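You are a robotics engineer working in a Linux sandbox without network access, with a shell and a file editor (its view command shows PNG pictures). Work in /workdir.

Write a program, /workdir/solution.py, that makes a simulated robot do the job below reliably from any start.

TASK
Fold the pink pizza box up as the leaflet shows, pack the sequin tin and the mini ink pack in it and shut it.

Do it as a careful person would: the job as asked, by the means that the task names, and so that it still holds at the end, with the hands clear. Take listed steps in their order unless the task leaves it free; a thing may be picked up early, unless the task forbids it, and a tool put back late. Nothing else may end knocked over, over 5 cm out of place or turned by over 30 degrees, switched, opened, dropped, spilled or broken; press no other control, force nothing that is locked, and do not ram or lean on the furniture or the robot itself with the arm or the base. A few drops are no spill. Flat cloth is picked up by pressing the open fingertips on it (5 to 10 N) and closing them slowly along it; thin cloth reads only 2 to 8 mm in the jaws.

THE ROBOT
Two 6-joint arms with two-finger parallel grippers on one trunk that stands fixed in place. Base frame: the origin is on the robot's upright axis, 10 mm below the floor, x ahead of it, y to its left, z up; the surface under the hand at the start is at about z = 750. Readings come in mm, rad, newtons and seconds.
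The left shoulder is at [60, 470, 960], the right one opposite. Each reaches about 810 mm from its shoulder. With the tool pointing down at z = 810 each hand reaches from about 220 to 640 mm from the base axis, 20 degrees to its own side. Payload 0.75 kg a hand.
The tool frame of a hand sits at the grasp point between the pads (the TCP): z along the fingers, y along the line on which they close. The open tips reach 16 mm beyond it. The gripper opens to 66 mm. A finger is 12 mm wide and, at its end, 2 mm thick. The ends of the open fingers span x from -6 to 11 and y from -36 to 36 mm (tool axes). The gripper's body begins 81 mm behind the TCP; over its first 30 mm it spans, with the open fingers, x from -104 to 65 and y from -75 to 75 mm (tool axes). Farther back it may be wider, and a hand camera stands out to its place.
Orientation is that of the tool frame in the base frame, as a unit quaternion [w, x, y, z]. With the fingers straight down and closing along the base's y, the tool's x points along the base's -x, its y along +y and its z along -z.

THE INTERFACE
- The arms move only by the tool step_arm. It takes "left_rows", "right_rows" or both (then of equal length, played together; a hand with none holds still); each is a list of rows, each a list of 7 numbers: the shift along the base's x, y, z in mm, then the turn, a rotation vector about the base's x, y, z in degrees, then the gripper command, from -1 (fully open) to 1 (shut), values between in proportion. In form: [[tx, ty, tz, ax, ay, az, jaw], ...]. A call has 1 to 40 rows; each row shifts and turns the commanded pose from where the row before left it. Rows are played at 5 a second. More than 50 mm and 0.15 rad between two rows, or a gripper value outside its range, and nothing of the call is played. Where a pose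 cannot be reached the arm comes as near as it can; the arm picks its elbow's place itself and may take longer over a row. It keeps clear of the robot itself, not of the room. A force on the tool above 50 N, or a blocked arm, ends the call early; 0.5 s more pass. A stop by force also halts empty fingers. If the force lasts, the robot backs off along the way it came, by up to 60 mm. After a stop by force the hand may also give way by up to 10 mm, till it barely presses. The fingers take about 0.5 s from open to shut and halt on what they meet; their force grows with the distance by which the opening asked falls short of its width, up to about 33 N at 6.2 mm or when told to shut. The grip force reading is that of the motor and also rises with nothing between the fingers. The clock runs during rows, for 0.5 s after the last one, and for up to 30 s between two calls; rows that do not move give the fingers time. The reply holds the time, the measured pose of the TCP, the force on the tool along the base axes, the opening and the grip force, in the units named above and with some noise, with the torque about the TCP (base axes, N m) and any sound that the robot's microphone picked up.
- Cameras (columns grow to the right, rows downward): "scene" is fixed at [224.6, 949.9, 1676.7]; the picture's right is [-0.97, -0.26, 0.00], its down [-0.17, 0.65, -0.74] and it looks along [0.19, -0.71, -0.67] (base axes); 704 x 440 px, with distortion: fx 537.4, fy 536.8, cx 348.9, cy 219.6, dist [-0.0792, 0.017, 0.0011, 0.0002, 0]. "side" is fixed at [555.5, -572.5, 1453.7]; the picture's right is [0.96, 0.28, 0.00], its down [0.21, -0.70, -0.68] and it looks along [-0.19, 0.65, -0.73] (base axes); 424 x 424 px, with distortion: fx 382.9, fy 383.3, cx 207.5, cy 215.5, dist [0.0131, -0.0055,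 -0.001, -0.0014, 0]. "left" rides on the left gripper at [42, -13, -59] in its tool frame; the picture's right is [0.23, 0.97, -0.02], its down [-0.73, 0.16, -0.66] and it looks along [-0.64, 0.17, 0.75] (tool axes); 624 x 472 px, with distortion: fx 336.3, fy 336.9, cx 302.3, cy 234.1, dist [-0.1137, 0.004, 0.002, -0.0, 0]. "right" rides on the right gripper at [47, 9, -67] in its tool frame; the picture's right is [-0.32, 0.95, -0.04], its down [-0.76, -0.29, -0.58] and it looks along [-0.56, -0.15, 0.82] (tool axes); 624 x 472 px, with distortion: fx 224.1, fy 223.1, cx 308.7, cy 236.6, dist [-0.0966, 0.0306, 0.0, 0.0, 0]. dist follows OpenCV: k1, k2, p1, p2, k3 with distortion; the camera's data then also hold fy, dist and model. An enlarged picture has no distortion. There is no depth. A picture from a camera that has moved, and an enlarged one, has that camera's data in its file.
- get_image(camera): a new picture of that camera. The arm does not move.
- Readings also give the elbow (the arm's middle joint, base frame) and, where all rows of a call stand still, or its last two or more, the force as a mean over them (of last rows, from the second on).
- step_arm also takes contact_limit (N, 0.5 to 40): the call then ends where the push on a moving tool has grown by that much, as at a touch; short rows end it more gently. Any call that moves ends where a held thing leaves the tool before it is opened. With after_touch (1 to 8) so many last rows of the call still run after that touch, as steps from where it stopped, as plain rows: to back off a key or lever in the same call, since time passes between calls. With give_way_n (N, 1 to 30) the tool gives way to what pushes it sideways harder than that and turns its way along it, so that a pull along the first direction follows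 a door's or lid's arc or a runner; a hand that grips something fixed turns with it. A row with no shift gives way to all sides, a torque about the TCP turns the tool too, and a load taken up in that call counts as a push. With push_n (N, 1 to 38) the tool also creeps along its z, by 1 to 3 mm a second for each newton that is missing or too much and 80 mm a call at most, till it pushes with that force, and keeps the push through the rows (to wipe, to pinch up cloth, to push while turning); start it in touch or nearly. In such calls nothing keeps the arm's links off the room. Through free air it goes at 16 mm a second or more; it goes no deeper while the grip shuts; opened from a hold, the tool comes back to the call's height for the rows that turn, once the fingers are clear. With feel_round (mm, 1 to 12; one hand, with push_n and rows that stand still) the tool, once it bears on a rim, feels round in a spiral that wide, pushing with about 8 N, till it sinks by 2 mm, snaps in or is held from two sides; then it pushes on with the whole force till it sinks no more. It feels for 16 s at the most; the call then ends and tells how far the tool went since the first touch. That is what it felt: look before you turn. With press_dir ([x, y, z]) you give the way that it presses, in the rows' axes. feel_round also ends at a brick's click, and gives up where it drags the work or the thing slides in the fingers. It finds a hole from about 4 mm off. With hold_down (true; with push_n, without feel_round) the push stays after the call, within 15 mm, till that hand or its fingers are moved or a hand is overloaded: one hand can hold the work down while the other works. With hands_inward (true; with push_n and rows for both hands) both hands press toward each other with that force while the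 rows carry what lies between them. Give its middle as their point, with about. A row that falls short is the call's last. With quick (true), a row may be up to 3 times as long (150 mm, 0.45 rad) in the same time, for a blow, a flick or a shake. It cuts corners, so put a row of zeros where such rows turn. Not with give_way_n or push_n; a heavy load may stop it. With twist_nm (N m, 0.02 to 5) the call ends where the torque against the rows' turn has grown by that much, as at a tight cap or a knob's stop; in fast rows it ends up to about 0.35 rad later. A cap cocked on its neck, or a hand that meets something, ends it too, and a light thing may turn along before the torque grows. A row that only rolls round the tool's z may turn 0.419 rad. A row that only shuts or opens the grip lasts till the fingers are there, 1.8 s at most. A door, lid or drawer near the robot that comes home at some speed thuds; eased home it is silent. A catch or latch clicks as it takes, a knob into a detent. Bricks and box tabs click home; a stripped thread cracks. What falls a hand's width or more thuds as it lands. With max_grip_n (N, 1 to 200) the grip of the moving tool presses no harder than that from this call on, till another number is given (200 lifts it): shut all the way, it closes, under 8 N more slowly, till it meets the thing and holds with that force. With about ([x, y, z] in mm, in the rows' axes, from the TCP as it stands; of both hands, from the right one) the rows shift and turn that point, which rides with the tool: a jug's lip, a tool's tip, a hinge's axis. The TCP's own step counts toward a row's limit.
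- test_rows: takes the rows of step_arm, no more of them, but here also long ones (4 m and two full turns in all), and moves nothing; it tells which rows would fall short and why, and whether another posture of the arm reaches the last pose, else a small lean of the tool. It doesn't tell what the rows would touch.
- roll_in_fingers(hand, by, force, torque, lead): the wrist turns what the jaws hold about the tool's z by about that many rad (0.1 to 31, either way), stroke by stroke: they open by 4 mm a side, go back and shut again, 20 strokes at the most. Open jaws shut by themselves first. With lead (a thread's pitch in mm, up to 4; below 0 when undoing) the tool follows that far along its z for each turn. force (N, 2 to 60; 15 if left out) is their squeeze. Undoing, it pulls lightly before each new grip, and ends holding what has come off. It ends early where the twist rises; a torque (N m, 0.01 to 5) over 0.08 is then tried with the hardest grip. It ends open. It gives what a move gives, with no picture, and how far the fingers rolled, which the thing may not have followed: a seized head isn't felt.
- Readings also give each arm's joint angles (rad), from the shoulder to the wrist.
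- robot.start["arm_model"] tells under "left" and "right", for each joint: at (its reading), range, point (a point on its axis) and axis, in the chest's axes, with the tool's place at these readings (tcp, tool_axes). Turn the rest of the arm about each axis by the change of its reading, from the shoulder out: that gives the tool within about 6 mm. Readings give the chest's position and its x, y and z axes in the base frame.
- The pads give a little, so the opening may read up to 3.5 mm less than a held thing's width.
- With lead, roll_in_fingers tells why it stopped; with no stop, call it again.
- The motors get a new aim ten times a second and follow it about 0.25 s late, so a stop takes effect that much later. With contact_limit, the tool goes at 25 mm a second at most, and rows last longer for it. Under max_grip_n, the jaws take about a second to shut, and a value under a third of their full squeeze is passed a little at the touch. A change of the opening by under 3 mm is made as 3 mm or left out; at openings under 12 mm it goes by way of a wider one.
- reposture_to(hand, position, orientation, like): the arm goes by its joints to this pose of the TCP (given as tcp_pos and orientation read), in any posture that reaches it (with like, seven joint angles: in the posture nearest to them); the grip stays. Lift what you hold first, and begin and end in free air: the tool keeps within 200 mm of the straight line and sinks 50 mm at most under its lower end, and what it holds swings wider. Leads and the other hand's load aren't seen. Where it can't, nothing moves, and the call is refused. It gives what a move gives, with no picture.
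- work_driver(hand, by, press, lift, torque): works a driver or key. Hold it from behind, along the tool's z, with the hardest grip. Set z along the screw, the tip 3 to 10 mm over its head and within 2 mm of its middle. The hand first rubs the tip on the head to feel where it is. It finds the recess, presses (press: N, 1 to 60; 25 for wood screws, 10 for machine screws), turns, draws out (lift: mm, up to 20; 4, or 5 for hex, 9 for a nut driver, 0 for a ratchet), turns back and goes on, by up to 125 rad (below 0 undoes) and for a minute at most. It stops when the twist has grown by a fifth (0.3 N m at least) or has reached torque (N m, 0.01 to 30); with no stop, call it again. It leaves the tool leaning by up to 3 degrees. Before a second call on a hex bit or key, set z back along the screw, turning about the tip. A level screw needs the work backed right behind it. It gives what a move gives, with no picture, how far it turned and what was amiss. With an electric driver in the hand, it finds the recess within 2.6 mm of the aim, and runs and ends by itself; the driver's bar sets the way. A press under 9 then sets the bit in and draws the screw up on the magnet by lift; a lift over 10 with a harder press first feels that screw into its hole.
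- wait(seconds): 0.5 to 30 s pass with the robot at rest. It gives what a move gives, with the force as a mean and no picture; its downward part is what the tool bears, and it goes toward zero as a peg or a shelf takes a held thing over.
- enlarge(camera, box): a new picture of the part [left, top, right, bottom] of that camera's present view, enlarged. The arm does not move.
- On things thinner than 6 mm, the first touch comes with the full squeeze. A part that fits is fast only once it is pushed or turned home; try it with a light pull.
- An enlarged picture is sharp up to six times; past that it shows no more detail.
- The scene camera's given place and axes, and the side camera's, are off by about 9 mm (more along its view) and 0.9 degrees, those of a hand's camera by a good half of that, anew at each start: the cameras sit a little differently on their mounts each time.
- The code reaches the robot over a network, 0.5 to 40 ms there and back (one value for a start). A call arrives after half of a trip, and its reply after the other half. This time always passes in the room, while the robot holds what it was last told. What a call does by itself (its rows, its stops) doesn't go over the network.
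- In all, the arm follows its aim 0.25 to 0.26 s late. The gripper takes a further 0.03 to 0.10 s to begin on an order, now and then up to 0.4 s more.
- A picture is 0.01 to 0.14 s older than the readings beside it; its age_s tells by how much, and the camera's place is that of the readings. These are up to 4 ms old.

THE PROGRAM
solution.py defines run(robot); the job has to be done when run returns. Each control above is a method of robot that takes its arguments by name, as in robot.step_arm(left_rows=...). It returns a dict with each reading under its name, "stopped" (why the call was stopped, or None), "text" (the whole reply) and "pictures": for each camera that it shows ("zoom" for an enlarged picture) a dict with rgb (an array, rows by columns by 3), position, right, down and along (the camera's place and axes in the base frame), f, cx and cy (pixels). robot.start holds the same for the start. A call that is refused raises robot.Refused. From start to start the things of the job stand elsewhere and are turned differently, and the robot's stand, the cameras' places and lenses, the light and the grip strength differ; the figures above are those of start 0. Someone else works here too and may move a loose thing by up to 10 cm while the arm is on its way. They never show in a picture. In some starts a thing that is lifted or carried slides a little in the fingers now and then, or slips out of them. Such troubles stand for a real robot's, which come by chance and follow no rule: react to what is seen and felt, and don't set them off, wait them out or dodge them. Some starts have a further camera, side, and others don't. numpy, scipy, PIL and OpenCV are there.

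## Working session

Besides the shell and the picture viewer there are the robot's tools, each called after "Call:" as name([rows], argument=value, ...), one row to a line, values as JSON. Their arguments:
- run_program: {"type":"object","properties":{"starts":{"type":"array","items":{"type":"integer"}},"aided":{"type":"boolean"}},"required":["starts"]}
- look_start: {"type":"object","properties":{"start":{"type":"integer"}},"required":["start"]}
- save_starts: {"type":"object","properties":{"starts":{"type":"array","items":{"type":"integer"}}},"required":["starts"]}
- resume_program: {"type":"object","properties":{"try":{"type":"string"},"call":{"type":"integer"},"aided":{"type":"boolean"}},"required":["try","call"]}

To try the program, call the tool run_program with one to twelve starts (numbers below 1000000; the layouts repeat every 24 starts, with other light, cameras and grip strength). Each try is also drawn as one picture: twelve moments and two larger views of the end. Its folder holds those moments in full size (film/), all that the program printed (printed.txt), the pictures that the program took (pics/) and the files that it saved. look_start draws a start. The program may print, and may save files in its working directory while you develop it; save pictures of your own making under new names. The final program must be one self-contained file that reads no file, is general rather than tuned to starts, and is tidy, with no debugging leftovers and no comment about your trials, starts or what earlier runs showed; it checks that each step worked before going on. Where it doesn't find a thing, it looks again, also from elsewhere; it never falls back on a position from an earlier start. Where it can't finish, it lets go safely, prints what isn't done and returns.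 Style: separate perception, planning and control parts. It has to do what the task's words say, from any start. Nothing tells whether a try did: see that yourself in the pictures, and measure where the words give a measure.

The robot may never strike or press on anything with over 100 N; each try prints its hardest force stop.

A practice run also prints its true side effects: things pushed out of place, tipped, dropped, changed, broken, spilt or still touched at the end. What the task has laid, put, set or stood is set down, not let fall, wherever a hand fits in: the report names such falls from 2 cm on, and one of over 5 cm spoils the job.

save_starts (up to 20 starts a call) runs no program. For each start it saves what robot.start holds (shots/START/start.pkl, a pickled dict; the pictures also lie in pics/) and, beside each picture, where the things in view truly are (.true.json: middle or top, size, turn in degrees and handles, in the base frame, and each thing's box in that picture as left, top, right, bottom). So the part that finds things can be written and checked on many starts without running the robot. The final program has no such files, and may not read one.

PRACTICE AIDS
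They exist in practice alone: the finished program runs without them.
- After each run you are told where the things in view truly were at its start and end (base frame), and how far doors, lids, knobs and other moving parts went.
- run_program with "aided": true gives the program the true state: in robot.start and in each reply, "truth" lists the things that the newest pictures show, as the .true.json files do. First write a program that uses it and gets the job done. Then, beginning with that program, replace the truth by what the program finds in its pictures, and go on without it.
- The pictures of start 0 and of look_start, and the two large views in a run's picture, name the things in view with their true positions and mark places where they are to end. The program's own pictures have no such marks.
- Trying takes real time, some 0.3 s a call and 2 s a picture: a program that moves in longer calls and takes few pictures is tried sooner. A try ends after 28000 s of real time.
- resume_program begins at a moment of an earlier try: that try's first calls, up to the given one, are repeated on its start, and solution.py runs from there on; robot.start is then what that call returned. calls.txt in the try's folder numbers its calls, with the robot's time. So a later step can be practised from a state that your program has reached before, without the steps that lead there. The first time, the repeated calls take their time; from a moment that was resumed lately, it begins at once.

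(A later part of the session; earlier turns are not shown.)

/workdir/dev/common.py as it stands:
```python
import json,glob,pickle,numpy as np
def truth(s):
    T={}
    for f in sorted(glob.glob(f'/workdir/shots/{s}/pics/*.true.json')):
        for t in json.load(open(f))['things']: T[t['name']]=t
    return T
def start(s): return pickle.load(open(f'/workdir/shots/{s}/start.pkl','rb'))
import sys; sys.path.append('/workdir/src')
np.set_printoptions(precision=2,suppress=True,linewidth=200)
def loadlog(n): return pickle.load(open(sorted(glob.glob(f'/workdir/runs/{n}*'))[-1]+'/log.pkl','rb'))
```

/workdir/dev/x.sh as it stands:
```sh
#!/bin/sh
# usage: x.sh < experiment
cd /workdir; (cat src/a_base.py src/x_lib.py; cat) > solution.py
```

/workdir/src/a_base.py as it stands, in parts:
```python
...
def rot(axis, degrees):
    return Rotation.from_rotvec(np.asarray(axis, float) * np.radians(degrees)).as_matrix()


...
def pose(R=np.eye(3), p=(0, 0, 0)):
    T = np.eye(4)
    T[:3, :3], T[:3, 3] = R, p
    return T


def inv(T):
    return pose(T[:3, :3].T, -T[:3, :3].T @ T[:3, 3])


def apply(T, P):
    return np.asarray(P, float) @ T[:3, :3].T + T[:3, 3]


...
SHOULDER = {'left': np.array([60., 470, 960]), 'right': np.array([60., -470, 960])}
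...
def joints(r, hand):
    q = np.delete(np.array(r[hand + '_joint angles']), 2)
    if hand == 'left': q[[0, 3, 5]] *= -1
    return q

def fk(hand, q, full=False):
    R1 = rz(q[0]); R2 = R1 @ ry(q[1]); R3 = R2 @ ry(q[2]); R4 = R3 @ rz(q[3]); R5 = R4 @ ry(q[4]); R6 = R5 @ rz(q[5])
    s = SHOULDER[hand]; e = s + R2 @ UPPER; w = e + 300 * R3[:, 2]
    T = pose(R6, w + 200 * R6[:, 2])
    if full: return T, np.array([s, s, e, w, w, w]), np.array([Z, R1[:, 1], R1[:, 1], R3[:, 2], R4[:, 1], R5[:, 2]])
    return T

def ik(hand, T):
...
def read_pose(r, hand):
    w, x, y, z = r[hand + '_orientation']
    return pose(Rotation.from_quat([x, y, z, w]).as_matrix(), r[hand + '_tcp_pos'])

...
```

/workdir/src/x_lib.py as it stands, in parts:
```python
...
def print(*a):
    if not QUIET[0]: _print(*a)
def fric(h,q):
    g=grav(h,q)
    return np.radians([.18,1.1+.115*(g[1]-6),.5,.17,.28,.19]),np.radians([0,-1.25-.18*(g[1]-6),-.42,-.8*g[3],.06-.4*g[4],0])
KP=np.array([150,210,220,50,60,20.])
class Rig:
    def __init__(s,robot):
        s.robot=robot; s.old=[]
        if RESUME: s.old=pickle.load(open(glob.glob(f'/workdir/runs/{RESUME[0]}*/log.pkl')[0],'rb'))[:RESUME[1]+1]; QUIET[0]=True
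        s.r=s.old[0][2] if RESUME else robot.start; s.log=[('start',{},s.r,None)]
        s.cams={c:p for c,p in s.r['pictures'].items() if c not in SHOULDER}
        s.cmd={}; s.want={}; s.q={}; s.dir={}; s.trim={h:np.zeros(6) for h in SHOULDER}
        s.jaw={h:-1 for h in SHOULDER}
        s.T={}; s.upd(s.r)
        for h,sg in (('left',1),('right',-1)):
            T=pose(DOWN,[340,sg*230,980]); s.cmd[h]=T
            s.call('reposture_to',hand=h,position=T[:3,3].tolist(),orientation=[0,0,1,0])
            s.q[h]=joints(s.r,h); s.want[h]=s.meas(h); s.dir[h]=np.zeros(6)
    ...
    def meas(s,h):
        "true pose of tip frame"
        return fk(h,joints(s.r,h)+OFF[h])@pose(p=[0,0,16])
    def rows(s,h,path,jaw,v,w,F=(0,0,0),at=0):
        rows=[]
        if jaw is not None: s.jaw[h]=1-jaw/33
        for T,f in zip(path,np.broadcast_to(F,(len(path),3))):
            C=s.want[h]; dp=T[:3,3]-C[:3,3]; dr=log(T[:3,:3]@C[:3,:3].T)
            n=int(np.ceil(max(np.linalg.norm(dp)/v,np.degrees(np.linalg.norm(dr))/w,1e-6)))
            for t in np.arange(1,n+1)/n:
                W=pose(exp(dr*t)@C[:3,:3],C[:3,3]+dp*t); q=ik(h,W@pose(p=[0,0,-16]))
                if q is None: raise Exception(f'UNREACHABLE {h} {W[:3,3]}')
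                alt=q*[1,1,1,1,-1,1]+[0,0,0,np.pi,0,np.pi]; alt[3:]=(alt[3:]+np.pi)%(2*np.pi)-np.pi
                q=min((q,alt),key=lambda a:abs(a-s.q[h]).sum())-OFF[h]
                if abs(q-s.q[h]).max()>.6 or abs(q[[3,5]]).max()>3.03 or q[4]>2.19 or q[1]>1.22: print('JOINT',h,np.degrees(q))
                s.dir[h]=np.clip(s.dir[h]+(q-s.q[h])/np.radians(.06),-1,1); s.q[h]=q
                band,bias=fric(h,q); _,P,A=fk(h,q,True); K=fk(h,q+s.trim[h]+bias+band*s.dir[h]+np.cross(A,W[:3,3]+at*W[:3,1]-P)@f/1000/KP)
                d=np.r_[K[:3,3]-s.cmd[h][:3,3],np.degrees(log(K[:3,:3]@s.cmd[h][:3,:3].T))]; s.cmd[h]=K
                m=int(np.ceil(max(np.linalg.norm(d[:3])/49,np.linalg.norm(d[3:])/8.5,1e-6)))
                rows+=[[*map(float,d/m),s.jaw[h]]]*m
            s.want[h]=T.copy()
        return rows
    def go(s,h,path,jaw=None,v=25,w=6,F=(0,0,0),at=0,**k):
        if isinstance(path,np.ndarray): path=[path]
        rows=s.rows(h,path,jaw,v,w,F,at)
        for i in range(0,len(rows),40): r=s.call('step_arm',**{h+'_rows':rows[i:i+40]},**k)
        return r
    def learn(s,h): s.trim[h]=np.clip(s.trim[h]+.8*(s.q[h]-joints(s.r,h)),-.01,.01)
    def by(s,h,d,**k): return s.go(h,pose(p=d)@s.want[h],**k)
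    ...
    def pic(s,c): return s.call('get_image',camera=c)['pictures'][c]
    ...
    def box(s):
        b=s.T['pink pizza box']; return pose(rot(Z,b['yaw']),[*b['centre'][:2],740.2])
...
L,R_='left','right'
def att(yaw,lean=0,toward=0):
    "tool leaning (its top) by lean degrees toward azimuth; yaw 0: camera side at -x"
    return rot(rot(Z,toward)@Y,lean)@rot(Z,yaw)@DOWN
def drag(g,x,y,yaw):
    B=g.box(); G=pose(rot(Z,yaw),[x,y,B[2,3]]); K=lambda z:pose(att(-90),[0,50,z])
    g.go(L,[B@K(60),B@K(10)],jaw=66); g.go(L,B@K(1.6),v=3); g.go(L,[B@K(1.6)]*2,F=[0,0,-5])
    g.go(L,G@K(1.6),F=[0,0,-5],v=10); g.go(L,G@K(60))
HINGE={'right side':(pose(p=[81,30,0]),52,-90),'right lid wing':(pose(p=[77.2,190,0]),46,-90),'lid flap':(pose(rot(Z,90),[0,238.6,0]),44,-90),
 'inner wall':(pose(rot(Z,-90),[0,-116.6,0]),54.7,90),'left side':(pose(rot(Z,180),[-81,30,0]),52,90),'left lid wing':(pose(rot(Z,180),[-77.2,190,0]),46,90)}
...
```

Call:
resume_program(try="015_start7", call=11, aided=true)

```text
start 7: the program ran to its end; ended at 128 s after 61 calls; force stops 0; side effects: swap box roll is still touched; swap box inner is still touched; picture: runs/019_start7/film.png
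truly, at the start (base frame, mm): pink pizza box middle [365.0, 43.0, 741.0], turned -3.0 degrees; sequin tin middle [318.0, -362.0, 756.0], turned -56.0 degrees; pink pizza box inside top [365.0, 45.0, 742.0], turned -3.0 degrees; mini ink pack middle [277.0, -282.0, 756.0], turned 89.0 degrees; small project board middle [292.0, -316.0, 744.0], turned 12.0 degrees; pink pizza box left side middle [258.0, 50.0, 741.0], turned to -0.0 degrees (shut 90.0, open 0.0); pink pizza box left front ear middle [253.0, -42.0, 741.0], turned to -0.0 degrees (shut 90.0, open 0.0); pink pizza box front wall middle [359.0, -47.0, 741.0], turned to -0.0 degrees (shut 90.0, open 0.0); pink pizza box left back ear middle [263.0, 139.0, 741.0], turned to 0.0 degrees (shut 90.0, open 0.0); pink pizza box wall top middle [358.0, -76.0, 741.0], turned to -0.0 degrees (shut 90.0, open 0.0); pink pizza box back wall middle [370.0, 134.0, 741.0], turned to -0.0 degrees (shut 90.0, open 0.0); pink pizza box inner wall middle [356.0, -103.0, 741.0], turned to 0.0 degrees (shut 90.0, open 0.0); pink pizza box right side middle [471.0, 37.0, 741.0], turned to -0.0 degrees (shut 90.0, open 0.0); pink pizza box right front ear middle [466.0, -54.0, 741.0], turned to -0.0 degrees (shut 90.0, open 0.0); pink pizza box left lid wing middle [278.0, 230.0, 741.0], turned to 0.0 degrees (shut 90.0, open 0.0); teal dotty washi roll middle [311.0, -610.0, 747.0], turned -123.0 degrees
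truly, at the end (base frame, mm): pink pizza box middle [377.0, 159.0, 741.0], turned 6.0 degrees; sequin tin middle [318.0, -362.0, 756.0], turned -56.0 degrees; pink pizza box inside top [377.0, 160.0, 742.0], turned 6.0 degrees; mini ink pack middle [277.0, -282.0, 756.0], turned 89.0 degrees; pink pizza box wall top middle [390.0, 41.0, 741.0], turned to -0.0 degrees (shut 90.0, open 0.0); pink pizza box inner wall middle [393.0, 13.0, 741.0], turned to 0.1 degrees (shut 90.0, open 0.0); pink pizza box right side middle [483.0, 171.0, 741.0], turned to 1.2 degrees (shut 90.0, open 0.0); pink pizza box front wall middle [387.0, 69.0, 741.0], turned to -0.0 degrees (shut 90.0, open 0.0); pink pizza box right front ear middle [493.0, 80.0, 741.0], turned to 0.1 degrees (shut 90.0, open 0.0); pink pizza box right back ear middle [473.0, 260.0, 741.0], turned to 0.0 degrees (shut 90.0, open 0.0); pink pizza box left front ear middle [281.0, 56.0, 741.0], turned to 0.0 degrees (shut 90.0, open 0.0); pink pizza box back wall middle [367.0, 249.0, 741.0], turned to -0.1 degrees (shut 90.0, open 0.0); pink pizza box left side middle [270.0, 147.0, 741.0], turned to 0.0 degrees (shut 90.0, open 0.0); pink pizza box right lid wing middle [453.0, 350.0, 741.0], turned to 0.0 degrees (shut 90.0, open 0.0); pink pizza box lid middle [357.0, 336.0, 741.0], turned to 0.1 degrees (shut 90.0, open 0.0); pizza box leaflet middle [635.0, -5.0, 872.0], turned -99.0 degrees
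truly, parts that move: pink pizza box left side turns from 90 (shut) to 0 (open) degrees: -0 at the start, -0 to -0 on the way, 0 at the end; pink pizza box left front ear turns from 90 (shut) to 0 (open) degrees: -0 at the start, -0 to -0 on the way, 0 at the end; pink pizza box front wall turns from 90 (shut) to 0 (open) degrees: -0 at the start, -0 to -0 on the way, -0 at the end; pink pizza box left back ear turns from 90 (shut) to 0 (open) degrees: 0 at the start, 0 to 0 on the way, 0 at the end; pink pizza box wall top turns from 90 (shut) to 0 (open) degrees: -0 at the start, -0.1 to -0 on the way, -0 at the end; pink pizza box back wall turns from 90 (shut) to 0 (open) degrees: -0 at the start, -0.1 to -0 on the way, -0.1 at the end; pink pizza box inner wall turns from 90 (shut) to 0 (open) degrees: 0 at the start, 0 to 0.2 on the way, 0.1 at the end; pink pizza box right side turns from 90 (shut) to 0 (open) degrees: -0 at the start, -0 to 6.6 on the way, 1.2 at the end
0 5 3 0 0 0.25 | 0/1.3 r-0.0 | 2/1.7 2/2.7 6/6.0 7/-0.0 r-0.0 | 1/1.8 3/3.8 4/5.0 5/0.2 r-0.0
0 5 3 -15 0 0.25 | 1/1.2 r-0.0 | 1/1.2 r-0.0 | 0/0.8 r-0.0
0 5 3 0 12 2 | 2/0.8 r1.2 | 1/1.7 2/0.4 r0.4
0 5 3 0 0 1 | -0/0.3 r1.3 | -0/1.2 r1.0 | -1/0.8 r1.2 | -1/1.1 r1.2
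```

```bash
cd /workdir; cat > dev/e6.py <<'E'
def trial(g,name,P,N,tilts):
    hinge,depth,yaw=HINGE[name]; side=1 if yaw==-90 else -1
    H=g.box()@hinge; o=[]
    def F(a,z,w,x): return H@pose(rot(Y,-a)@att(yaw),[x,0,z])@pose(p=[0,side*w/2,0])
    def note(t):
        w=g.r['left_grip_width']; M=inv(g.box()@hinge)@g.meas(L); b=apply(M,[0,side*w/2,0]); a=apply(M,[0,-side*w/2,0])
        o.append('%s w%.1f/%.0f A%.1f B%.1f e%.1f'%(t,w,g.r['left_grip_force'],a[2],b[2],depth*np.sin(np.radians(g.T[name]['now']))))
    x0=depth+8-66; a0=tilts[0]
    g.go(L,[F(a0,60,66,x0),F(a0,26,66,x0),F(a0,19,66,x0)],jaw=66,max_grip_n=200); g.learn(L); g.pic(L)
    g.go(L,F(a0,1.6,66,x0),v=3)
    g.go(L,[g.want[L]]*2,F=[0,0,-P],at=-side*30,jaw=0,max_grip_n=N); note('sq'); g.pic(L)
    w=g.r['left_grip_width']; x=x0+(66-w)/2
    for a in tilts[1:]:
        g.go(L,F(a,1.6,w,x),F=[0,0,-P],at=-side*w/2,w=2); note(a)
        if g.r['left_grip_width']<40: break
    g.pic(L)
    g.go(L,[g.want[L]]*2,jaw=66,max_grip_n=200); g.go(L,[F(0,14,66,x0+4),F(0,70,66,x0+4)]); print(name,P,N,' | '.join(o),'end',g.T[name]['now'],g.T['pink pizza box']['tilt'])
def main(g):
    g.go(R_,pose(att(0),[300,-300,950]))
    drag(g,400,400,0)
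    trial(g,'lid flap',15,7,(-10,-7,-4,-1,2,5,9,13,17,22,28,35))
E
dev/x.sh < dev/e6.py
```

```text
(no output)
```

Call:
run_program(starts=[7], aided=true)

```text
start 7: the program ran to its end; ended at 37 s after 22 calls; force stops 0; side effects: none; picture: runs/020_start7/film.png
truly, at the start (base frame, mm): pink pizza box middle [365.0, 43.0, 741.0], turned -3.0 degrees; sequin tin middle [318.0, -362.0, 756.0], turned -56.0 degrees; pink pizza box inside top [365.0, 45.0, 742.0], turned -3.0 degrees; mini ink pack middle [277.0, -282.0, 756.0], turned 89.0 degrees; small project board middle [292.0, -316.0, 744.0], turned 12.0 degrees; pink pizza box left side middle [258.0, 50.0, 741.0], turned to -0.0 degrees (shut 90.0, open 0.0); pink pizza box left front ear middle [253.0, -42.0, 741.0], turned to -0.0 degrees (shut 90.0, open 0.0); pink pizza box front wall middle [359.0, -47.0, 741.0], turned to -0.0 degrees (shut 90.0, open 0.0); pink pizza box left back ear middle [263.0, 139.0, 741.0], turned to 0.0 degrees (shut 90.0, open 0.0); pink pizza box wall top middle [358.0, -76.0, 741.0], turned to -0.0 degrees (shut 90.0, open 0.0); pink pizza box back wall middle [370.0, 134.0, 741.0], turned to -0.0 degrees (shut 90.0, open 0.0); pink pizza box inner wall middle [356.0, -103.0, 741.0], turned to 0.0 degrees (shut 90.0, open 0.0); pink pizza box right side middle [471.0, 37.0, 741.0], turned to -0.0 degrees (shut 90.0, open 0.0); pink pizza box right front ear middle [466.0, -54.0, 741.0], turned to -0.0 degrees (shut 90.0, open 0.0); pink pizza box left lid wing middle [278.0, 230.0, 741.0], turned to 0.0 degrees (shut 90.0, open 0.0); teal dotty washi roll middle [311.0, -610.0, 747.0], turned -123.0 degrees
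truly, at the end (base frame, mm): pink pizza box middle [409.0, 363.0, 741.0], turned 3.0 degrees; sequin tin middle [318.0, -362.0, 756.0], turned -56.0 degrees; pink pizza box inside top [409.0, 364.0, 742.0], turned 3.0 degrees; mini ink pack middle [277.0, -282.0, 756.0], turned 89.0 degrees; pink pizza box lid flap middle [396.0, 623.0, 742.0], turned to 3.5 degrees (shut 90.0, open 0.0); pink pizza box lid middle [401.0, 541.0, 741.0], turned to 0.0 degrees (shut 90.0, open 0.0); pink pizza box right lid wing middle [497.0, 549.0, 741.0], turned to 0.0 degrees (shut 90.0, open 0.0); pink pizza box left lid wing middle [303.0, 539.0, 741.0], turned to 0.0 degrees (shut 90.0, open 0.0); pink pizza box back wall middle [405.0, 454.0, 741.0], turned to -0.0 degrees (shut 90.0, open 0.0); pink pizza box right back ear middle [511.0, 458.0, 741.0], turned to 0.0 degrees (shut 90.0, open 0.0); small project board middle [292.0, -316.0, 744.0], turned 12.0 degrees; pink pizza box left back ear middle [298.0, 448.0, 741.0], turned to 0.0 degrees (shut 90.0, open 0.0); pink pizza box right side middle [516.0, 368.0, 741.0], turned to 0.0 degrees (shut 90.0, open 0.0); pink pizza box left side middle [302.0, 358.0, 741.0], turned to 0.0 degrees (shut 90.0, open 0.0); purple dotty washi roll middle [225.0, -587.0, 747.0], turned -58.0 degrees; pink pizza box front wall middle [414.0, 272.0, 741.0], turned to 0.0 degrees (shut 90.0, open 0.0)
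truly, parts that move: pink pizza box left side turns from 90 (shut) to 0 (open) degrees: -0 at the start, -0 to -0 on the way, 0 at the end; pink pizza box left front ear turns from 90 (shut) to 0 (open) degrees: -0 at the start, -0 to -0 on the way, 0 at the end; pink pizza box front wall turns from 90 (shut) to 0 (open) degrees: -0 at the start, -0 to -0 on the way, 0 at the end; pink pizza box left back ear turns from 90 (shut) to 0 (open) degrees: 0 at the start, 0 to 0 on the way, 0 at the end; pink pizza box wall top turns from 90 (shut) to 0 (open) degrees: -0 at the start, -0 to -0 on the way, 0 at the end; pink pizza box back wall turns from 90 (shut) to 0 (open) degrees: -0 at the start, -0 to -0 on the way, -0 at the end; pink pizza box inner wall turns from 90 (shut) to 0 (open) degrees: 0 at the start, 0 to 0 on the way, 0 at the end; pink pizza box right side turns from 90 (shut) to 0 (open) degrees: -0 at the start, -0 to -0 on the way, 0 at the end
lid flap 15 7 sq w60.8/9 A-0.1 B-10.7 e0.1 | -7 w59.4/5 A0.2 B-6.6 e4.0 | -4 w59.4/5 A0.3 B-3.7 e6.8 | -1 w56.8/5 A0.1 B-0.8 e10.0 | 2 w56.6/5 A0.7 B2.8 e12.8 | 5 w43.4/0 A0.8 B4.6 e2.7 | 9 w24.6/0 A0.6 B4.3 e2.7 end 3.5 0
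```

```bash
cd /workdir; cat > dev/e7.py <<'E'
def fold(g,name,P,N,stages,peaks):
    hinge,depth,yaw=HINGE[name]; side=1 if yaw==-90 else -1; o=[]
    ang=lambda:g.T[name]['now']+(g.T['wall top']['now'] if name=='inner wall' else 0)
    def F(a,z,w,x): return H@pose(rot(Y,-a)@att(yaw),[x,0,z])@pose(p=[0,side*w/2,0])
    def note(t):
        w=g.r['left_grip_width']; M=inv(g.box()@hinge)@g.meas(L); a=apply(M,[0,-side*w/2,0]); c=g.T['pink pizza box']
        o.append('%s w%.0f/%.0f A%.0f,%.0f f%.0f <%.0f'%(t,w,g.r['left_grip_force'],a[0],a[2],g.r['left_force'][2],ang())+(' t%d'%c['tilt'] if c['tilt'] else ''))
    for k,tilts in enumerate(stages):
        H=g.box()@hinge; th=np.radians(ang()); x0=depth*np.cos(th)+5-66
        if th<.1:
            g.go(L,[F(-3,60,66,x0+2),F(-3,16,66,x0+2),F(-3,9,66,x0+2)],jaw=66,max_grip_n=200); g.learn(L); g.pic(L)
            g.go(L,[F(-3,3.4,66,x0+2),F(-3,3.4,66,x0-9)],v=3,F=[0,0,-4],at=side*33); x0-=9
        else: g.go(L,[F(0,8,66,x0),F(0,1.6,66,x0)],v=3)
        g.go(L,[F(-1.5,1.6,66,x0)]*2,F=[0,0,-P],at=-side*30)
        g.go(L,[g.want[L]]*2,F=[0,0,-P],at=-side*30,jaw=0,max_grip_n=N); note('sq')
        w=g.r['left_grip_width']; x=x0+(66-w)/2; h=depth*np.sin(th); d=max(w-depth*np.cos(th),0)
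        for a in tilts:
            t=np.radians(a); wa=d*np.cos(t)+np.sqrt(depth**2-(h+d*np.sin(t))**2)
            g.go(L,F(a,1.6,wa,x),F=[0,0,-P],at=-side*wa/2,w=2); note(a)
            if g.r['left_grip_width']<wa-12: break
        g.go(L,F(a,4,wa,x),v=2); g.go(L,[F(a,6,66,x),F(0,12,66,x)],jaw=66,max_grip_n=200); note('rel'); o.append('\n')
    H=g.box()@hinge
    if ang()>35:
        g.go(L,[F(-10,14,50,-2)],jaw=50,v=5); note('in')
        for w in (40,30,20,10,0): g.go(L,F(-10,10,w,0),jaw=w)
        note('shut')
        G=lambda a,w=0:H@pose(rot(Y,-a)@att(yaw),[0,0,.8])@pose(p=[0,0,-9])
        for p in peaks:
            g.go(L,[G(0)]*2,jaw=0); g.go(L,G(p-90),w=4); note(p); g.go(L,[G(p-95),G(p-105),G(p-110)],jaw=30); note('rel')
    g.by(L,[0,0,70]); print(name,P,N,' | '.join(o))
def main(g):
    g.go(R_,pose(att(0),[300,-300,950]))
    drag(g,400,200,0)
    fold(g,'right side',22,12,((6,14,25),(15,32)),(100,115,125))
    fold(g,'left side',22,16,((6,14,25),(15,32)),(115,))
E
dev/x.sh < dev/e7.py
```

```text
(no output)
```

Call:
run_program(starts=[7], aided=true)

```text
start 7: the program ran to its end; ended at 82 s after 44 calls; force stops 0; side effects: none; picture: runs/021_start7/film.png
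truly, at the start (base frame, mm): pink pizza box middle [365.0, 43.0, 741.0], turned -3.0 degrees; sequin tin middle [318.0, -362.0, 756.0], turned -56.0 degrees; pink pizza box inside top [365.0, 45.0, 742.0], turned -3.0 degrees; mini ink pack middle [277.0, -282.0, 756.0], turned 89.0 degrees; small project board middle [292.0, -316.0, 744.0], turned 12.0 degrees; pink pizza box left side middle [258.0, 50.0, 741.0], turned to -0.0 degrees (shut 90.0, open 0.0); pink pizza box left front ear middle [253.0, -42.0, 741.0], turned to -0.0 degrees (shut 90.0, open 0.0); pink pizza box front wall middle [359.0, -47.0, 741.0], turned to -0.0 degrees (shut 90.0, open 0.0); pink pizza box left back ear middle [263.0, 139.0, 741.0], turned to 0.0 degrees (shut 90.0, open 0.0); pink pizza box wall top middle [358.0, -76.0, 741.0], turned to -0.0 degrees (shut 90.0, open 0.0); pink pizza box back wall middle [370.0, 134.0, 741.0], turned to -0.0 degrees (shut 90.0, open 0.0); pink pizza box inner wall middle [356.0, -103.0, 741.0], turned to 0.0 degrees (shut 90.0, open 0.0); pink pizza box right side middle [471.0, 37.0, 741.0], turned to -0.0 degrees (shut 90.0, open 0.0); pink pizza box right front ear middle [466.0, -54.0, 741.0], turned to -0.0 degrees (shut 90.0, open 0.0); pink pizza box left lid wing middle [278.0, 230.0, 741.0], turned to 0.0 degrees (shut 90.0, open 0.0); teal dotty washi roll middle [311.0, -610.0, 747.0], turned -123.0 degrees
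truly, at the end (base frame, mm): pink pizza box middle [382.0, 200.0, 741.0], turned 2.0 degrees; sequin tin middle [318.0, -362.0, 756.0], turned -56.0 degrees; pink pizza box inside top [382.0, 201.0, 742.0], turned 2.0 degrees; mini ink pack middle [277.0, -282.0, 756.0], turned 89.0 degrees; pink pizza box left side middle [275.0, 196.0, 741.0], turned to 0.7 degrees (shut 90.0, open 0.0); pink pizza box left back ear middle [272.0, 286.0, 741.0], turned to 0.1 degrees (shut 90.0, open 0.0); pink pizza box back wall middle [379.0, 290.0, 741.0], turned to 0.0 degrees (shut 90.0, open 0.0); pink pizza box left front ear middle [278.0, 105.0, 741.0], turned to 0.0 degrees (shut 90.0, open 0.0); pink pizza box front wall middle [385.0, 109.0, 741.0], turned to 0.0 degrees (shut 90.0, open 0.0); pink pizza box left lid wing middle [279.0, 378.0, 741.0], turned to 0.0 degrees (shut 90.0, open 0.0); pink pizza box wall top middle [386.0, 81.0, 741.0], turned to -0.0 degrees (shut 90.0, open 0.0); pink pizza box lid middle [376.0, 377.0, 741.0], turned to -0.0 degrees (shut 90.0, open 0.0); pink pizza box right side middle [489.0, 203.0, 741.0], turned to 0.0 degrees (shut 90.0, open 0.0); pink pizza box inner wall middle [387.0, 53.0, 741.0], turned to -0.0 degrees (shut 90.0, open 0.0); pink pizza box right back ear middle [486.0, 293.0, 741.0], turned to 0.0 degrees (shut 90.0, open 0.0); small project board middle [292.0, -316.0, 744.0], turned 12.0 degrees
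truly, parts that move: pink pizza box left side turns from 90 (shut) to 0 (open) degrees: -0 at the start, -0 to 9.4 on the way, 0.7 at the end; pink pizza box left front ear turns from 90 (shut) to 0 (open) degrees: -0 at the start, -0 to -0 on the way, 0 at the end; pink pizza box front wall turns from 90 (shut) to 0 (open) degrees: -0 at the start, -0 to -0 on the way, 0 at the end; pink pizza box left back ear turns from 90 (shut) to 0 (open) degrees: 0 at the start, 0 to 0.1 on the way, 0.1 at the end; pink pizza box wall top turns from 90 (shut) to 0 (open) degrees: -0 at the start, -0 to -0 on the way, -0 at the end; pink pizza box back wall turns from 90 (shut) to 0 (open) degrees: -0 at the start, -0 to -0 on the way, 0 at the end; pink pizza box inner wall turns from 90 (shut) to 0 (open) degrees: 0 at the start, 0 to 0 on the way, -0 at the end; pink pizza box right side turns from 90 (shut) to 0 (open) degrees: -0 at the start, -0 to 9.3 on the way, 0 at the end
right side 22 12 sq w64/9 A-16,1 f15 <0 | 6 w64/10 A-15,1 f13 <9 | 14 w50/0 A-14,2 f14 <0 | rel w66/0 A-18,13 f2 <0 | 
 | sq w65/10 A-15,1 f13 <0 | 15 w38/0 A-15,2 f10 <0 | rel w66/0 A-22,14 f2 <0 | 

left side 22 16 sq w65/15 A-11,1 f27 <0 | 6 w65/13 A-12,1 f26 <9 | 14 w18/0 A-10,1 f19 <0 | rel w66/0 A-38,13 f-5 <0 | 
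 | sq w65/15 A-11,1 f26 <1 | 15 w36/0 A-11,2 f16 <1 | rel w66/0 A-32,13 f-6 <1 |
```

```bash
cd /workdir; cat > dev/wr.py <<'E'
from common import *
from a_base import *
lg=loadlog(sys.argv[1])
for i in eval(sys.argv[2]):
    n,k,r,c=lg[i]
    if 'left_force' not in r: continue
    T=read_pose(r,'left'); F=np.array(r['left_force']); M=np.array(r['left_ft_torque'])+np.cross(T[:3,2]*.2,F)
    q=joints(r,'left'); qc=ik('left',c['left']); _,P,A=fk('left',q,True)
    tau=np.cross(A,T[:3,3]-P)@F/1000+A@np.array(r['left_ft_torque'])
    print(i,r['left_grip_width'],r['left_grip_force'],'F',F.round(0),'Mw',T[:3,:3].T@M,'tau',tau.round(1),'dq',np.degrees(qc-q).round(1))
E
cd dev; python3 wr.py 021 'list(range(9,16))+list(range(27,34))'; python3 wr.py 020 'range(9,20)'; python3 - <<'E'
from common import *
lg=loadlog('021'); print(lg[14][2]['text'][:1500]); print(lg[15][2]['text'][:300])
E
```

```text
9 66.1 0.0 F [-2.  0.  3.] Mw [0.53 0.25 0.  ] tau [-0.3 -1.1 -0.   0.   0.6  0. ] dq [ 0.1 -0.2 -0.4 -0.   0.1 -0.2]
11 66.1 0.0 F [15. -6. -2.] Mw [-2.92 -1.01  0.01] tau [ 1.1 -2.  -5.1  0.3 -3.1  0. ] dq [-0.3 -2.4  0.2 -0.3  0.  -0.3]
12 65.8 0.1 F [13. -6. 13.] Mw [-1.76 -1.16 -0.07] tau [ 0.6 -8.8 -7.7 -0.2 -2.1 -0.1] dq [-0.3 -0.   1.1  0.4 -0.6 -0.1]
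13 64.4 9.4 F [10. -4. 15.] Mw [-1.14 -0.85 -0.06] tau [ 0.6 -8.9 -6.9 -0.2 -1.4 -0.1] dq [-0.1  0.1  0.7  0.1 -0.2  0.1]
14 64.1 9.8 F [11. -6. 13.] Mw [-1.78 -1.08 -0.05] tau [ 0.3 -8.5 -7.5 -0.  -2.1 -0. ] dq [-0.2  0.1  0.8  0.2 -0.1 -0.1]
15 49.8 0.1 F [ 7. -5. 14.] Mw [-1.4  -0.84 -0.03] tau [-0.4 -8.3 -6.6  0.1 -1.6 -0. ] dq [-0.1  0.3  0.7  0.4 -0.2 -0.4]
27 66.1 0.2 F [ 2. -1.  4.] Mw [-0.13 -0.08 -0.02] tau [ 0.1 -1.4 -1.3  0.  -0.1 -0. ] dq [-0.1 -0.3  0.5  0.2 -0.8 -0.1]
29 66.1 0.2 F [-12.   6.  13.] Mw [2.62 1.1  0.02] tau [-1.5 -1.8  3.6 -0.6  2.6  0. ] dq [ 0.6 -0.1 -0.5  0.3 -0.6 -0.1]
30 65.5 0.2 F [-9.  4. 28.] Mw [0.59 0.57 0.01] tau [-1.3 -8.9 -1.7  0.   0.8  0. ] dq [ 0.5  2.   0.3 -0.1  0.5 -0.1]
31 65.0 14.6 F [-6.  1. 27.] Mw [0.45 0.13 0.05] tau [-1.4 -9.1 -3.  -0.1  0.4  0. ] dq [ 0.5  2.   0.3 -0.2  0.5 -0.1]
32 64.7 13.3 F [-8.  3. 26.] Mw [1.15 0.34 0.1 ] tau [-1.4 -8.4 -1.6 -0.2  1.1  0.1] dq [ 0.4  2.1  0.1 -0.3  0.3  0. ]
33 17.6 0.1 F [ 3.  1. 19.] Mw [0.36 0.26 0.03] tau [ 0.9 -7.1 -3.6  0.1  0.4  0. ] dq [-0.1  1.1  0.2 -0.1  0.2 -0.1]
9 66.1 0.0 F [2. 1. 4.] Mw [ 0.11 -0.24  0.04] tau [-0.2 -1.6 -1.4 -0.1 -0.1  0. ] dq [ 0.  -0.3  0.3 -0.1 -0.6  0.1]
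11 66.1 0.0 F [0. 0. 4.] Mw [0.25 0.13 0.04] tau [-0.1 -1.4 -0.7 -0.   0.3  0. ] dq [-0.1 -0.4  0.1 -0.2 -0.5  0. ]
12 60.8 9.3 F [ 3.  2. 24.] Mw [ 1.38 -0.29 -0.04] tau [ 0.2 -8.8 -4.9 -0.8  0.7 -0. ] dq [ 0.   1.   0.7  0.6 -0.9  0. ]
14 59.4 4.9 F [6. 5. 5.] Mw [-0.42 -1.19 -0.07] tau [ 0.8 -3.2 -4.  -0.3 -1.2 -0.1] dq [-0.3 -0.8  0.4  0.5 -0.  -0.1]
15 59.4 4.7 F [8. 6. 5.] Mw [-0.57 -1.55 -0.08] tau [ 0.8 -3.7 -5.  -0.3 -1.6 -0.1] dq [-0.3 -1.   0.7  0.6 -0.4 -0.2]
16 56.8 5.0 F [5. 4. 6.] Mw [-0.27 -1.12 -0.1 ] tau [ 0.5 -3.5 -3.7 -0.2 -1.1 -0.1] dq [-0.2 -1.   0.7  0.2 -0.5  0.2]
17 56.6 4.7 F [8. 6. 6.] Mw [-0.69 -1.38 -0.09] tau [ 0.8 -3.6 -4.8  0.  -1.5 -0.1] dq [-0.2 -0.9  0.7  0.2 -0.5  0.1]
18 43.4 0.1 F [6. 3. 1.] Mw [-0.5  -1.06 -0.05] tau [ 0.2 -1.4 -2.8  0.1 -1.2 -0.1] dq [-0.  -1.   0.7  0.2 -0.4  0. ]
19 24.6 0.1 F [8. 3. 4.] Mw [-0.41 -1.25 -0.04] tau [-0.2 -2.7 -4.   0.1 -1.3 -0. ] dq [ 0.  -1.2  0.4  0.2 -0.   0.1]
time: 27.8
left_tcp_pos: [498.5, 213.0, 762.1]
left_orientation: [0.055, 0.714, 0.698, 0.033]
left_force: [10.9, -5.9, 13.3]
left_ft_torque: [0.14, 0.74, 0.04]
left_grip_width: 64.1
left_grip_force: 9.8
left_joint angles: [0.545, 0.737, 0.0, 1.487, -0.051, 0.798, -1.016]
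left_elbow: [270.0, 342.9, 1142.0]
right_tcp_pos: [295.1, -317.4, 964.0]
right_orientation: [-0.019, 0.035, 0.999, -0.027]
right_force: [7.7, 5.2, -0.6]
right_ft_torque: [0.01, -0.03, -0.05]
right_grip_width: 66.1
right_grip_force: 0.1
right_joint angles: [0.59, -0.161, 0.0, 2.079, -0.023, 1.286, 0.668]
right_elbow: [69.1, -464.1, 1266.0]
left joints allow a turn about the tool's z of: [1.92, -4.014]
chest position: [-0.2, -0.2, 960.0]
chest axes: [[1.0, 0.0, 0.0002], [0.0, 1.0, 0.0001], [-0.0002, -0.0001, 1.0]]
time: 29.4
left_tcp_pos: [490.4, 213.7, 764.4]
left_orientation: [0.095, 0.71, 0.694, 0.077]
left_force: [6.9, -5.1, 14.5]
left_ft_torque: [0.21, 0.66, 0.06]
left_grip_width: 49.8
left_grip_force: 0.1
left_joint angles: [0.581, 0.67, 0.0, 1.628, -0.188, 0.63, -0.873]
left_elbow: [255.1, 341.9, 1158.
```

```bash
cd /workdir; python3 - <<'E'
s=open('src/x_lib.py').read()
s=s.replace("def fric(h,q):","def fric(h,q,t):").replace("1.1+.115*(g[1]-6),.5","0.41+.115*abs(g[1]-t[1]),.5")
s=s.replace("s.dir[h]=np.clip(s.dir[h]+(q-s.q[h])/np.radians(.06),-1,1); s.q[h]=q","_,P,A=fk(h,q,True); tau=np.cross(A,W[:3,3]+at*W[:3,1]-P)@f/1000\n                s.dir[h]=np.clip(s.dir[h]+(q-s.q[h]+(tau-s.tau[h])/KP)/np.radians(.06),-1,1); s.q[h]=q; s.tau[h]=tau")
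s=s.replace("band,bias=fric(h,q); _,P,A=fk(h,q,True); K=fk(h,q+s.trim[h]+bias+band*s.dir[h]+np.cross(A,W[:3,3]+at*W[:3,1]-P)@f/1000/KP)","band,bias=fric(h,q,tau); K=fk(h,q+s.trim[h]+bias+band*s.dir[h]+tau/KP)")
s=s.replace("s.trim={h","s.tau={h:0 for h in SHOULDER}; s.trim={h").replace("F=[0,0,-5]","F=[0,0,-8]")
open('src/x_lib.py','w').write(s)
s=open('dev/e6.py').read()
s=s[:s.index('def main')]+'''def main(g):
    g.go(R_,pose(att(0),[300,-300,950]))
    drag(g,400,330,0); drag(g,290,545,-88)
    trial(g,'left side',18,10,(-10,-7,-4,-1,2,5,8,11,14,17,20,24,28,35))
'''
open('dev/e6.py','w').write(s)
E
dev/x.sh < dev/e6.py
```

```text
(no output)
```

Call:
run_program(starts=[7], aided=true)

```text
start 7: the program ran to its end; ended at 35 s after 22 calls; force stops 0; side effects: none; picture: runs/022_start7/film.png
truly, at the start (base frame, mm): pink pizza box middle [365.0, 43.0, 741.0], turned -3.0 degrees; sequin tin middle [318.0, -362.0, 756.0], turned -56.0 degrees; pink pizza box inside top [365.0, 45.0, 742.0], turned -3.0 degrees; mini ink pack middle [277.0, -282.0, 756.0], turned 89.0 degrees; small project board middle [292.0, -316.0, 744.0], turned 12.0 degrees; pink pizza box left side middle [258.0, 50.0, 741.0], turned to -0.0 degrees (shut 90.0, open 0.0); pink pizza box left front ear middle [253.0, -42.0, 741.0], turned to -0.0 degrees (shut 90.0, open 0.0); pink pizza box front wall middle [359.0, -47.0, 741.0], turned to -0.0 degrees (shut 90.0, open 0.0); pink pizza box left back ear middle [263.0, 139.0, 741.0], turned to 0.0 degrees (shut 90.0, open 0.0); pink pizza box wall top middle [358.0, -76.0, 741.0], turned to -0.0 degrees (shut 90.0, open 0.0); pink pizza box back wall middle [370.0, 134.0, 741.0], turned to -0.0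 degrees (shut 90.0, open 0.0); pink pizza box inner wall middle [356.0, -103.0, 741.0], turned to 0.0 degrees (shut 90.0, open 0.0); pink pizza box right side middle [471.0, 37.0, 741.0], turned to -0.0 degrees (shut 90.0, open 0.0); pink pizza box right front ear middle [466.0, -54.0, 741.0], turned to -0.0 degrees (shut 90.0, open 0.0); pink pizza box left lid wing middle [278.0, 230.0, 741.0], turned to 0.0 degrees (shut 90.0, open 0.0); teal dotty washi roll middle [311.0, -610.0, 747.0], turned -123.0 degrees
truly, at the end (base frame, mm): pink pizza box middle [311.0, 468.0, 741.0], turned -34.0 degrees; sequin tin middle [318.0, -362.0, 756.0], turned -56.0 degrees; pink pizza box inside top [311.0, 469.0, 742.0], turned -34.0 degrees; mini ink pack middle [277.0, -282.0, 756.0], turned 89.0 degrees; pink pizza box left side middle [222.0, 528.0, 741.0], turned to 0.0 degrees (shut 90.0, open 0.0); pink pizza box left back ear middle [272.0, 602.0, 741.0], turned to 0.0 degrees (shut 90.0, open 0.0); pink pizza box back wall middle [361.0, 543.0, 741.0], turned to 0.0 degrees (shut 90.0, open 0.0); pink pizza box left front ear middle [171.0, 452.0, 741.0], turned to -0.0 degrees (shut 90.0, open 0.0); pink pizza box front wall middle [260.0, 393.0, 741.0], turned to 0.0 degrees (shut 90.0, open 0.0); pink pizza box left lid wing middle [331.0, 672.0, 741.0], turned to 0.0 degrees (shut 90.0, open 0.0); pink pizza box wall top middle [244.0, 369.0, 741.0], turned to 0.0 degrees (shut 90.0, open 0.0); pink pizza box lid middle [410.0, 615.0, 741.0], turned to -0.0 degrees (shut 90.0, open 0.0); small project board middle [292.0, -316.0, 744.0], turned 12.0 degrees; pink pizza box right side middle [399.0, 408.0, 741.0], turned to 0.0 degrees (shut 90.0, open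 0.0); pink pizza box inner wall middle [228.0, 346.0, 741.0], turned to 0.0 degrees (shut 90.0, open 0.0); pink pizza box right back ear middle [449.0, 483.0, 741.0], turned to 0.0 degrees (shut 90.0, open 0.0)
truly, parts that move: pink pizza box left side turns from 90 (shut) to 0 (open) degrees: -0 at the start, -0 to -0 on the way, 0 at the end; pink pizza box left front ear turns from 90 (shut) to 0 (open) degrees: -0 at the start, -0 to -0 on the way, -0 at the end; pink pizza box front wall turns from 90 (shut) to 0 (open) degrees: -0 at the start, -0 to -0 on the way, 0 at the end; pink pizza box left back ear turns from 90 (shut) to 0 (open) degrees: 0 at the start, 0 to 0 on the way, 0 at the end; pink pizza box wall top turns from 90 (shut) to 0 (open) degrees: -0 at the start, -0 to -0 on the way, 0 at the end; pink pizza box back wall turns from 90 (shut) to 0 (open) degrees: -0 at the start, -0 to -0 on the way, 0 at the end; pink pizza box inner wall turns from 90 (shut) to 0 (open) degrees: 0 at the start, 0 to 0 on the way, 0 at the end; pink pizza box right side turns from 90 (shut) to 0 (open) degrees: -0 at the start, -0 to -0 on the way, 0 at the end
JOINT left [  9.5  19.  133.4  -1.4  25.7 175.9]
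JOINT left [  11.4   18.8  133.8   -1.4   25.5 -177.6]
left hand out of reach, approached as far as the arm can row 17 (row 17: joint 6 at its end (1 is at the shoulder); short by 6.0 mm and 0.052 rad)
JOINT left [  21.5    2.2  142.3   -8.3   32.6 -174. ]
JOINT left [  23.3    0.8  144.6  -10.3   31.4 -175.9]
JOINT left [  25.3   -0.7  146.8  -12.3   30.3 -177.5]
JOINT left [ 27.5  -2.1 149.1 -14.4  29.3 181.1]
JOINT left [ 29.8  -3.6 151.3 -16.6  28.4 180. ]
JOINT left [ 32.3  -5.  153.5 -18.8  27.5 179.1]
JOINT left [ 35.   -6.5 155.7 -21.1  26.7 178.6]
JOINT left [  35.    -1.6  156.4  -25.4   21.6 -176.7]
left hand out of reach, approached as far as the arm can row 12 (row 12: the arm would meet the robot's body; short by 17.0 mm and 0.017 rad)
left hand out of reach, approached as far as the arm can row 1 (row 1: the arm would meet the robot's body; short by 6.0 mm and 0.035 rad)
left hand out of reach, approached as far as the arm can row 1 (row 1: the arm would meet the robot's body; short by 11.0 mm and 0.035 rad)
JOINT left [ 28.8   7.8 155.1 -12.9  13.9 166.2]
left side 18 10 sq w48.2/0 A44.2 B36.9 e0.0 | -7 w30.0/0 A44.9 B41.4 e0.0 end 0.0 0
```

```bash
cd /workdir; sed -i 's/def drag(g,x,y,yaw):/def drag(g,x,y,yaw,ty=-90):/; s/K=lambda z:pose(att(-90),\[0,50,z\])/K=lambda z:pose(att(ty),[0,50,z])/' src/x_lib.py; sed -i 's/drag(g,290,545,-88)/drag(g,300,530,-80,0); drag(g,295,545,-92,90)/' dev/e6.py; dev/x.sh < dev/e6.py
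```

```text
(no output)
```

Call:
run_program(starts=[7], aided=true)

```text
start 7: the program ran to its end; ended at 52 s after 27 calls; force stops 0; side effects: none; picture: runs/023_start7/film.png
truly, at the start (base frame, mm): pink pizza box middle [365.0, 43.0, 741.0], turned -3.0 degrees; sequin tin middle [318.0, -362.0, 756.0], turned -56.0 degrees; pink pizza box inside top [365.0, 45.0, 742.0], turned -3.0 degrees; mini ink pack middle [277.0, -282.0, 756.0], turned 89.0 degrees; small project board middle [292.0, -316.0, 744.0], turned 12.0 degrees; pink pizza box left side middle [258.0, 50.0, 741.0], turned to -0.0 degrees (shut 90.0, open 0.0); pink pizza box left front ear middle [253.0, -42.0, 741.0], turned to -0.0 degrees (shut 90.0, open 0.0); pink pizza box front wall middle [359.0, -47.0, 741.0], turned to -0.0 degrees (shut 90.0, open 0.0); pink pizza box left back ear middle [263.0, 139.0, 741.0], turned to 0.0 degrees (shut 90.0, open 0.0); pink pizza box wall top middle [358.0, -76.0, 741.0], turned to -0.0 degrees (shut 90.0, open 0.0); pink pizza box back wall middle [370.0, 134.0, 741.0], turned to -0.0 degrees (shut 90.0, open 0.0); pink pizza box inner wall middle [356.0, -103.0, 741.0], turned to 0.0 degrees (shut 90.0, open 0.0); pink pizza box right side middle [471.0, 37.0, 741.0], turned to -0.0 degrees (shut 90.0, open 0.0); pink pizza box right front ear middle [466.0, -54.0, 741.0], turned to -0.0 degrees (shut 90.0, open 0.0); pink pizza box left lid wing middle [278.0, 230.0, 741.0], turned to 0.0 degrees (shut 90.0, open 0.0); teal dotty washi roll middle [311.0, -610.0, 747.0], turned -123.0 degrees
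truly, at the end (base frame, mm): pink pizza box middle [325.0, 526.0, 741.0], turned -56.0 degrees; sequin tin middle [318.0, -362.0, 756.0], turned -56.0 degrees; pink pizza box inside top [326.0, 526.0, 742.0], turned -56.0 degrees; mini ink pack middle [277.0, -282.0, 756.0], turned 89.0 degrees; pink pizza box left back ear middle [340.0, 664.0, 741.0], turned to 0.0 degrees (shut 90.0, open 0.0); pink pizza box left side middle [265.0, 614.0, 741.0], turned to 0.0 degrees (shut 90.0, open 0.0); pink pizza box back wall middle [400.0, 576.0, 741.0], turned to 0.0 degrees (shut 90.0, open 0.0); pink pizza box left lid wing middle [420.0, 707.0, 741.0], turned to 0.0 degrees (shut 90.0, open 0.0); pink pizza box left front ear middle [189.0, 563.0, 741.0], turned to -0.0 degrees (shut 90.0, open 0.0); pink pizza box lid middle [472.0, 625.0, 741.0], turned to -0.0 degrees (shut 90.0, open 0.0); pink pizza box front wall middle [249.0, 475.0, 741.0], turned to 0.0 degrees (shut 90.0, open 0.0); small project board middle [292.0, -316.0, 744.0], turned 12.0 degrees; pink pizza box wall top middle [226.0, 459.0, 741.0], turned to 0.0 degrees (shut 90.0, open 0.0); pink pizza box right back ear middle [459.0, 487.0, 741.0], turned to 0.0 degrees (shut 90.0, open 0.0); pink pizza box right side middle [385.0, 437.0, 741.0], turned to 0.0 degrees (shut 90.0, open 0.0); pink pizza box inner wall middle [203.0, 443.0, 741.0], turned to 0.0 degrees (shut 90.0, open 0.0)
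truly, parts that move: pink pizza box left side turns from 90 (shut) to 0 (open) degrees: -0 at the start, -0 to -0 on the way, 0 at the end; pink pizza box left front ear turns from 90 (shut) to 0 (open) degrees: -0 at the start, -0 to -0 on the way, -0 at the end; pink pizza box front wall turns from 90 (shut) to 0 (open) degrees: -0 at the start, -0 to -0 on the way, 0 at the end; pink pizza box left back ear turns from 90 (shut) to 0 (open) degrees: 0 at the start, 0 to 0 on the way, 0 at the end; pink pizza box wall top turns from 90 (shut) to 0 (open) degrees: -0 at the start, -0 to -0 on the way, 0 at the end; pink pizza box back wall turns from 90 (shut) to 0 (open) degrees: -0 at the start, -0 to -0 on the way, 0 at the end; pink pizza box inner wall turns from 90 (shut) to 0 (open) degrees: 0 at the start, 0 to 0 on the way, 0 at the end; pink pizza box right side turns from 90 (shut) to 0 (open) degrees: -0 at the start, -0 to -0 on the way, 0 at the end
JOINT left [ 38.5   6.9 136.8 -16.9  34.3 176.3]
JOINT left [  39.6    7.3  136.3  -17.1   35.  -176.7]
left hand out of reach, approached as far as the arm can row 22 (row 22: joint 6 at its end (1 is at the shoulder); short by 6.0 mm and 0.087 rad)
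JOINT left [  35.9   15.2  136.2   -1.4   26.7 -175.7]
JOINT left [  35.9   11.5  135.9   -1.4   30.6 -175.7]
JOINT left [  35.9    8.1  135.4   -1.4   34.7 -175.7]
JOINT left [  35.9    4.8  134.6   -1.4   38.7 -175.7]
left side 18 10 sq w51.2/0 A36.1 B29.2 e0.0 | -7 w33.0/0 A33.6 B30.6 e0.0 end 0.0 0
```

```bash
cd /workdir; sed -i "1i RESUME=('023',18)\nHINGE['left side']=(pose(rot(Z,180),[-81,20,0]),52,-90)" dev/e6.py; dev/x.sh < dev/e6.py; sed -n 17,21p runs/023_start7/calls.txt
```

```text
17 39.1 s step_arm
18 40.3 s step_arm
19 45.2 s step_arm
20 45.2 s get_image
21 47.0 s step_arm
```

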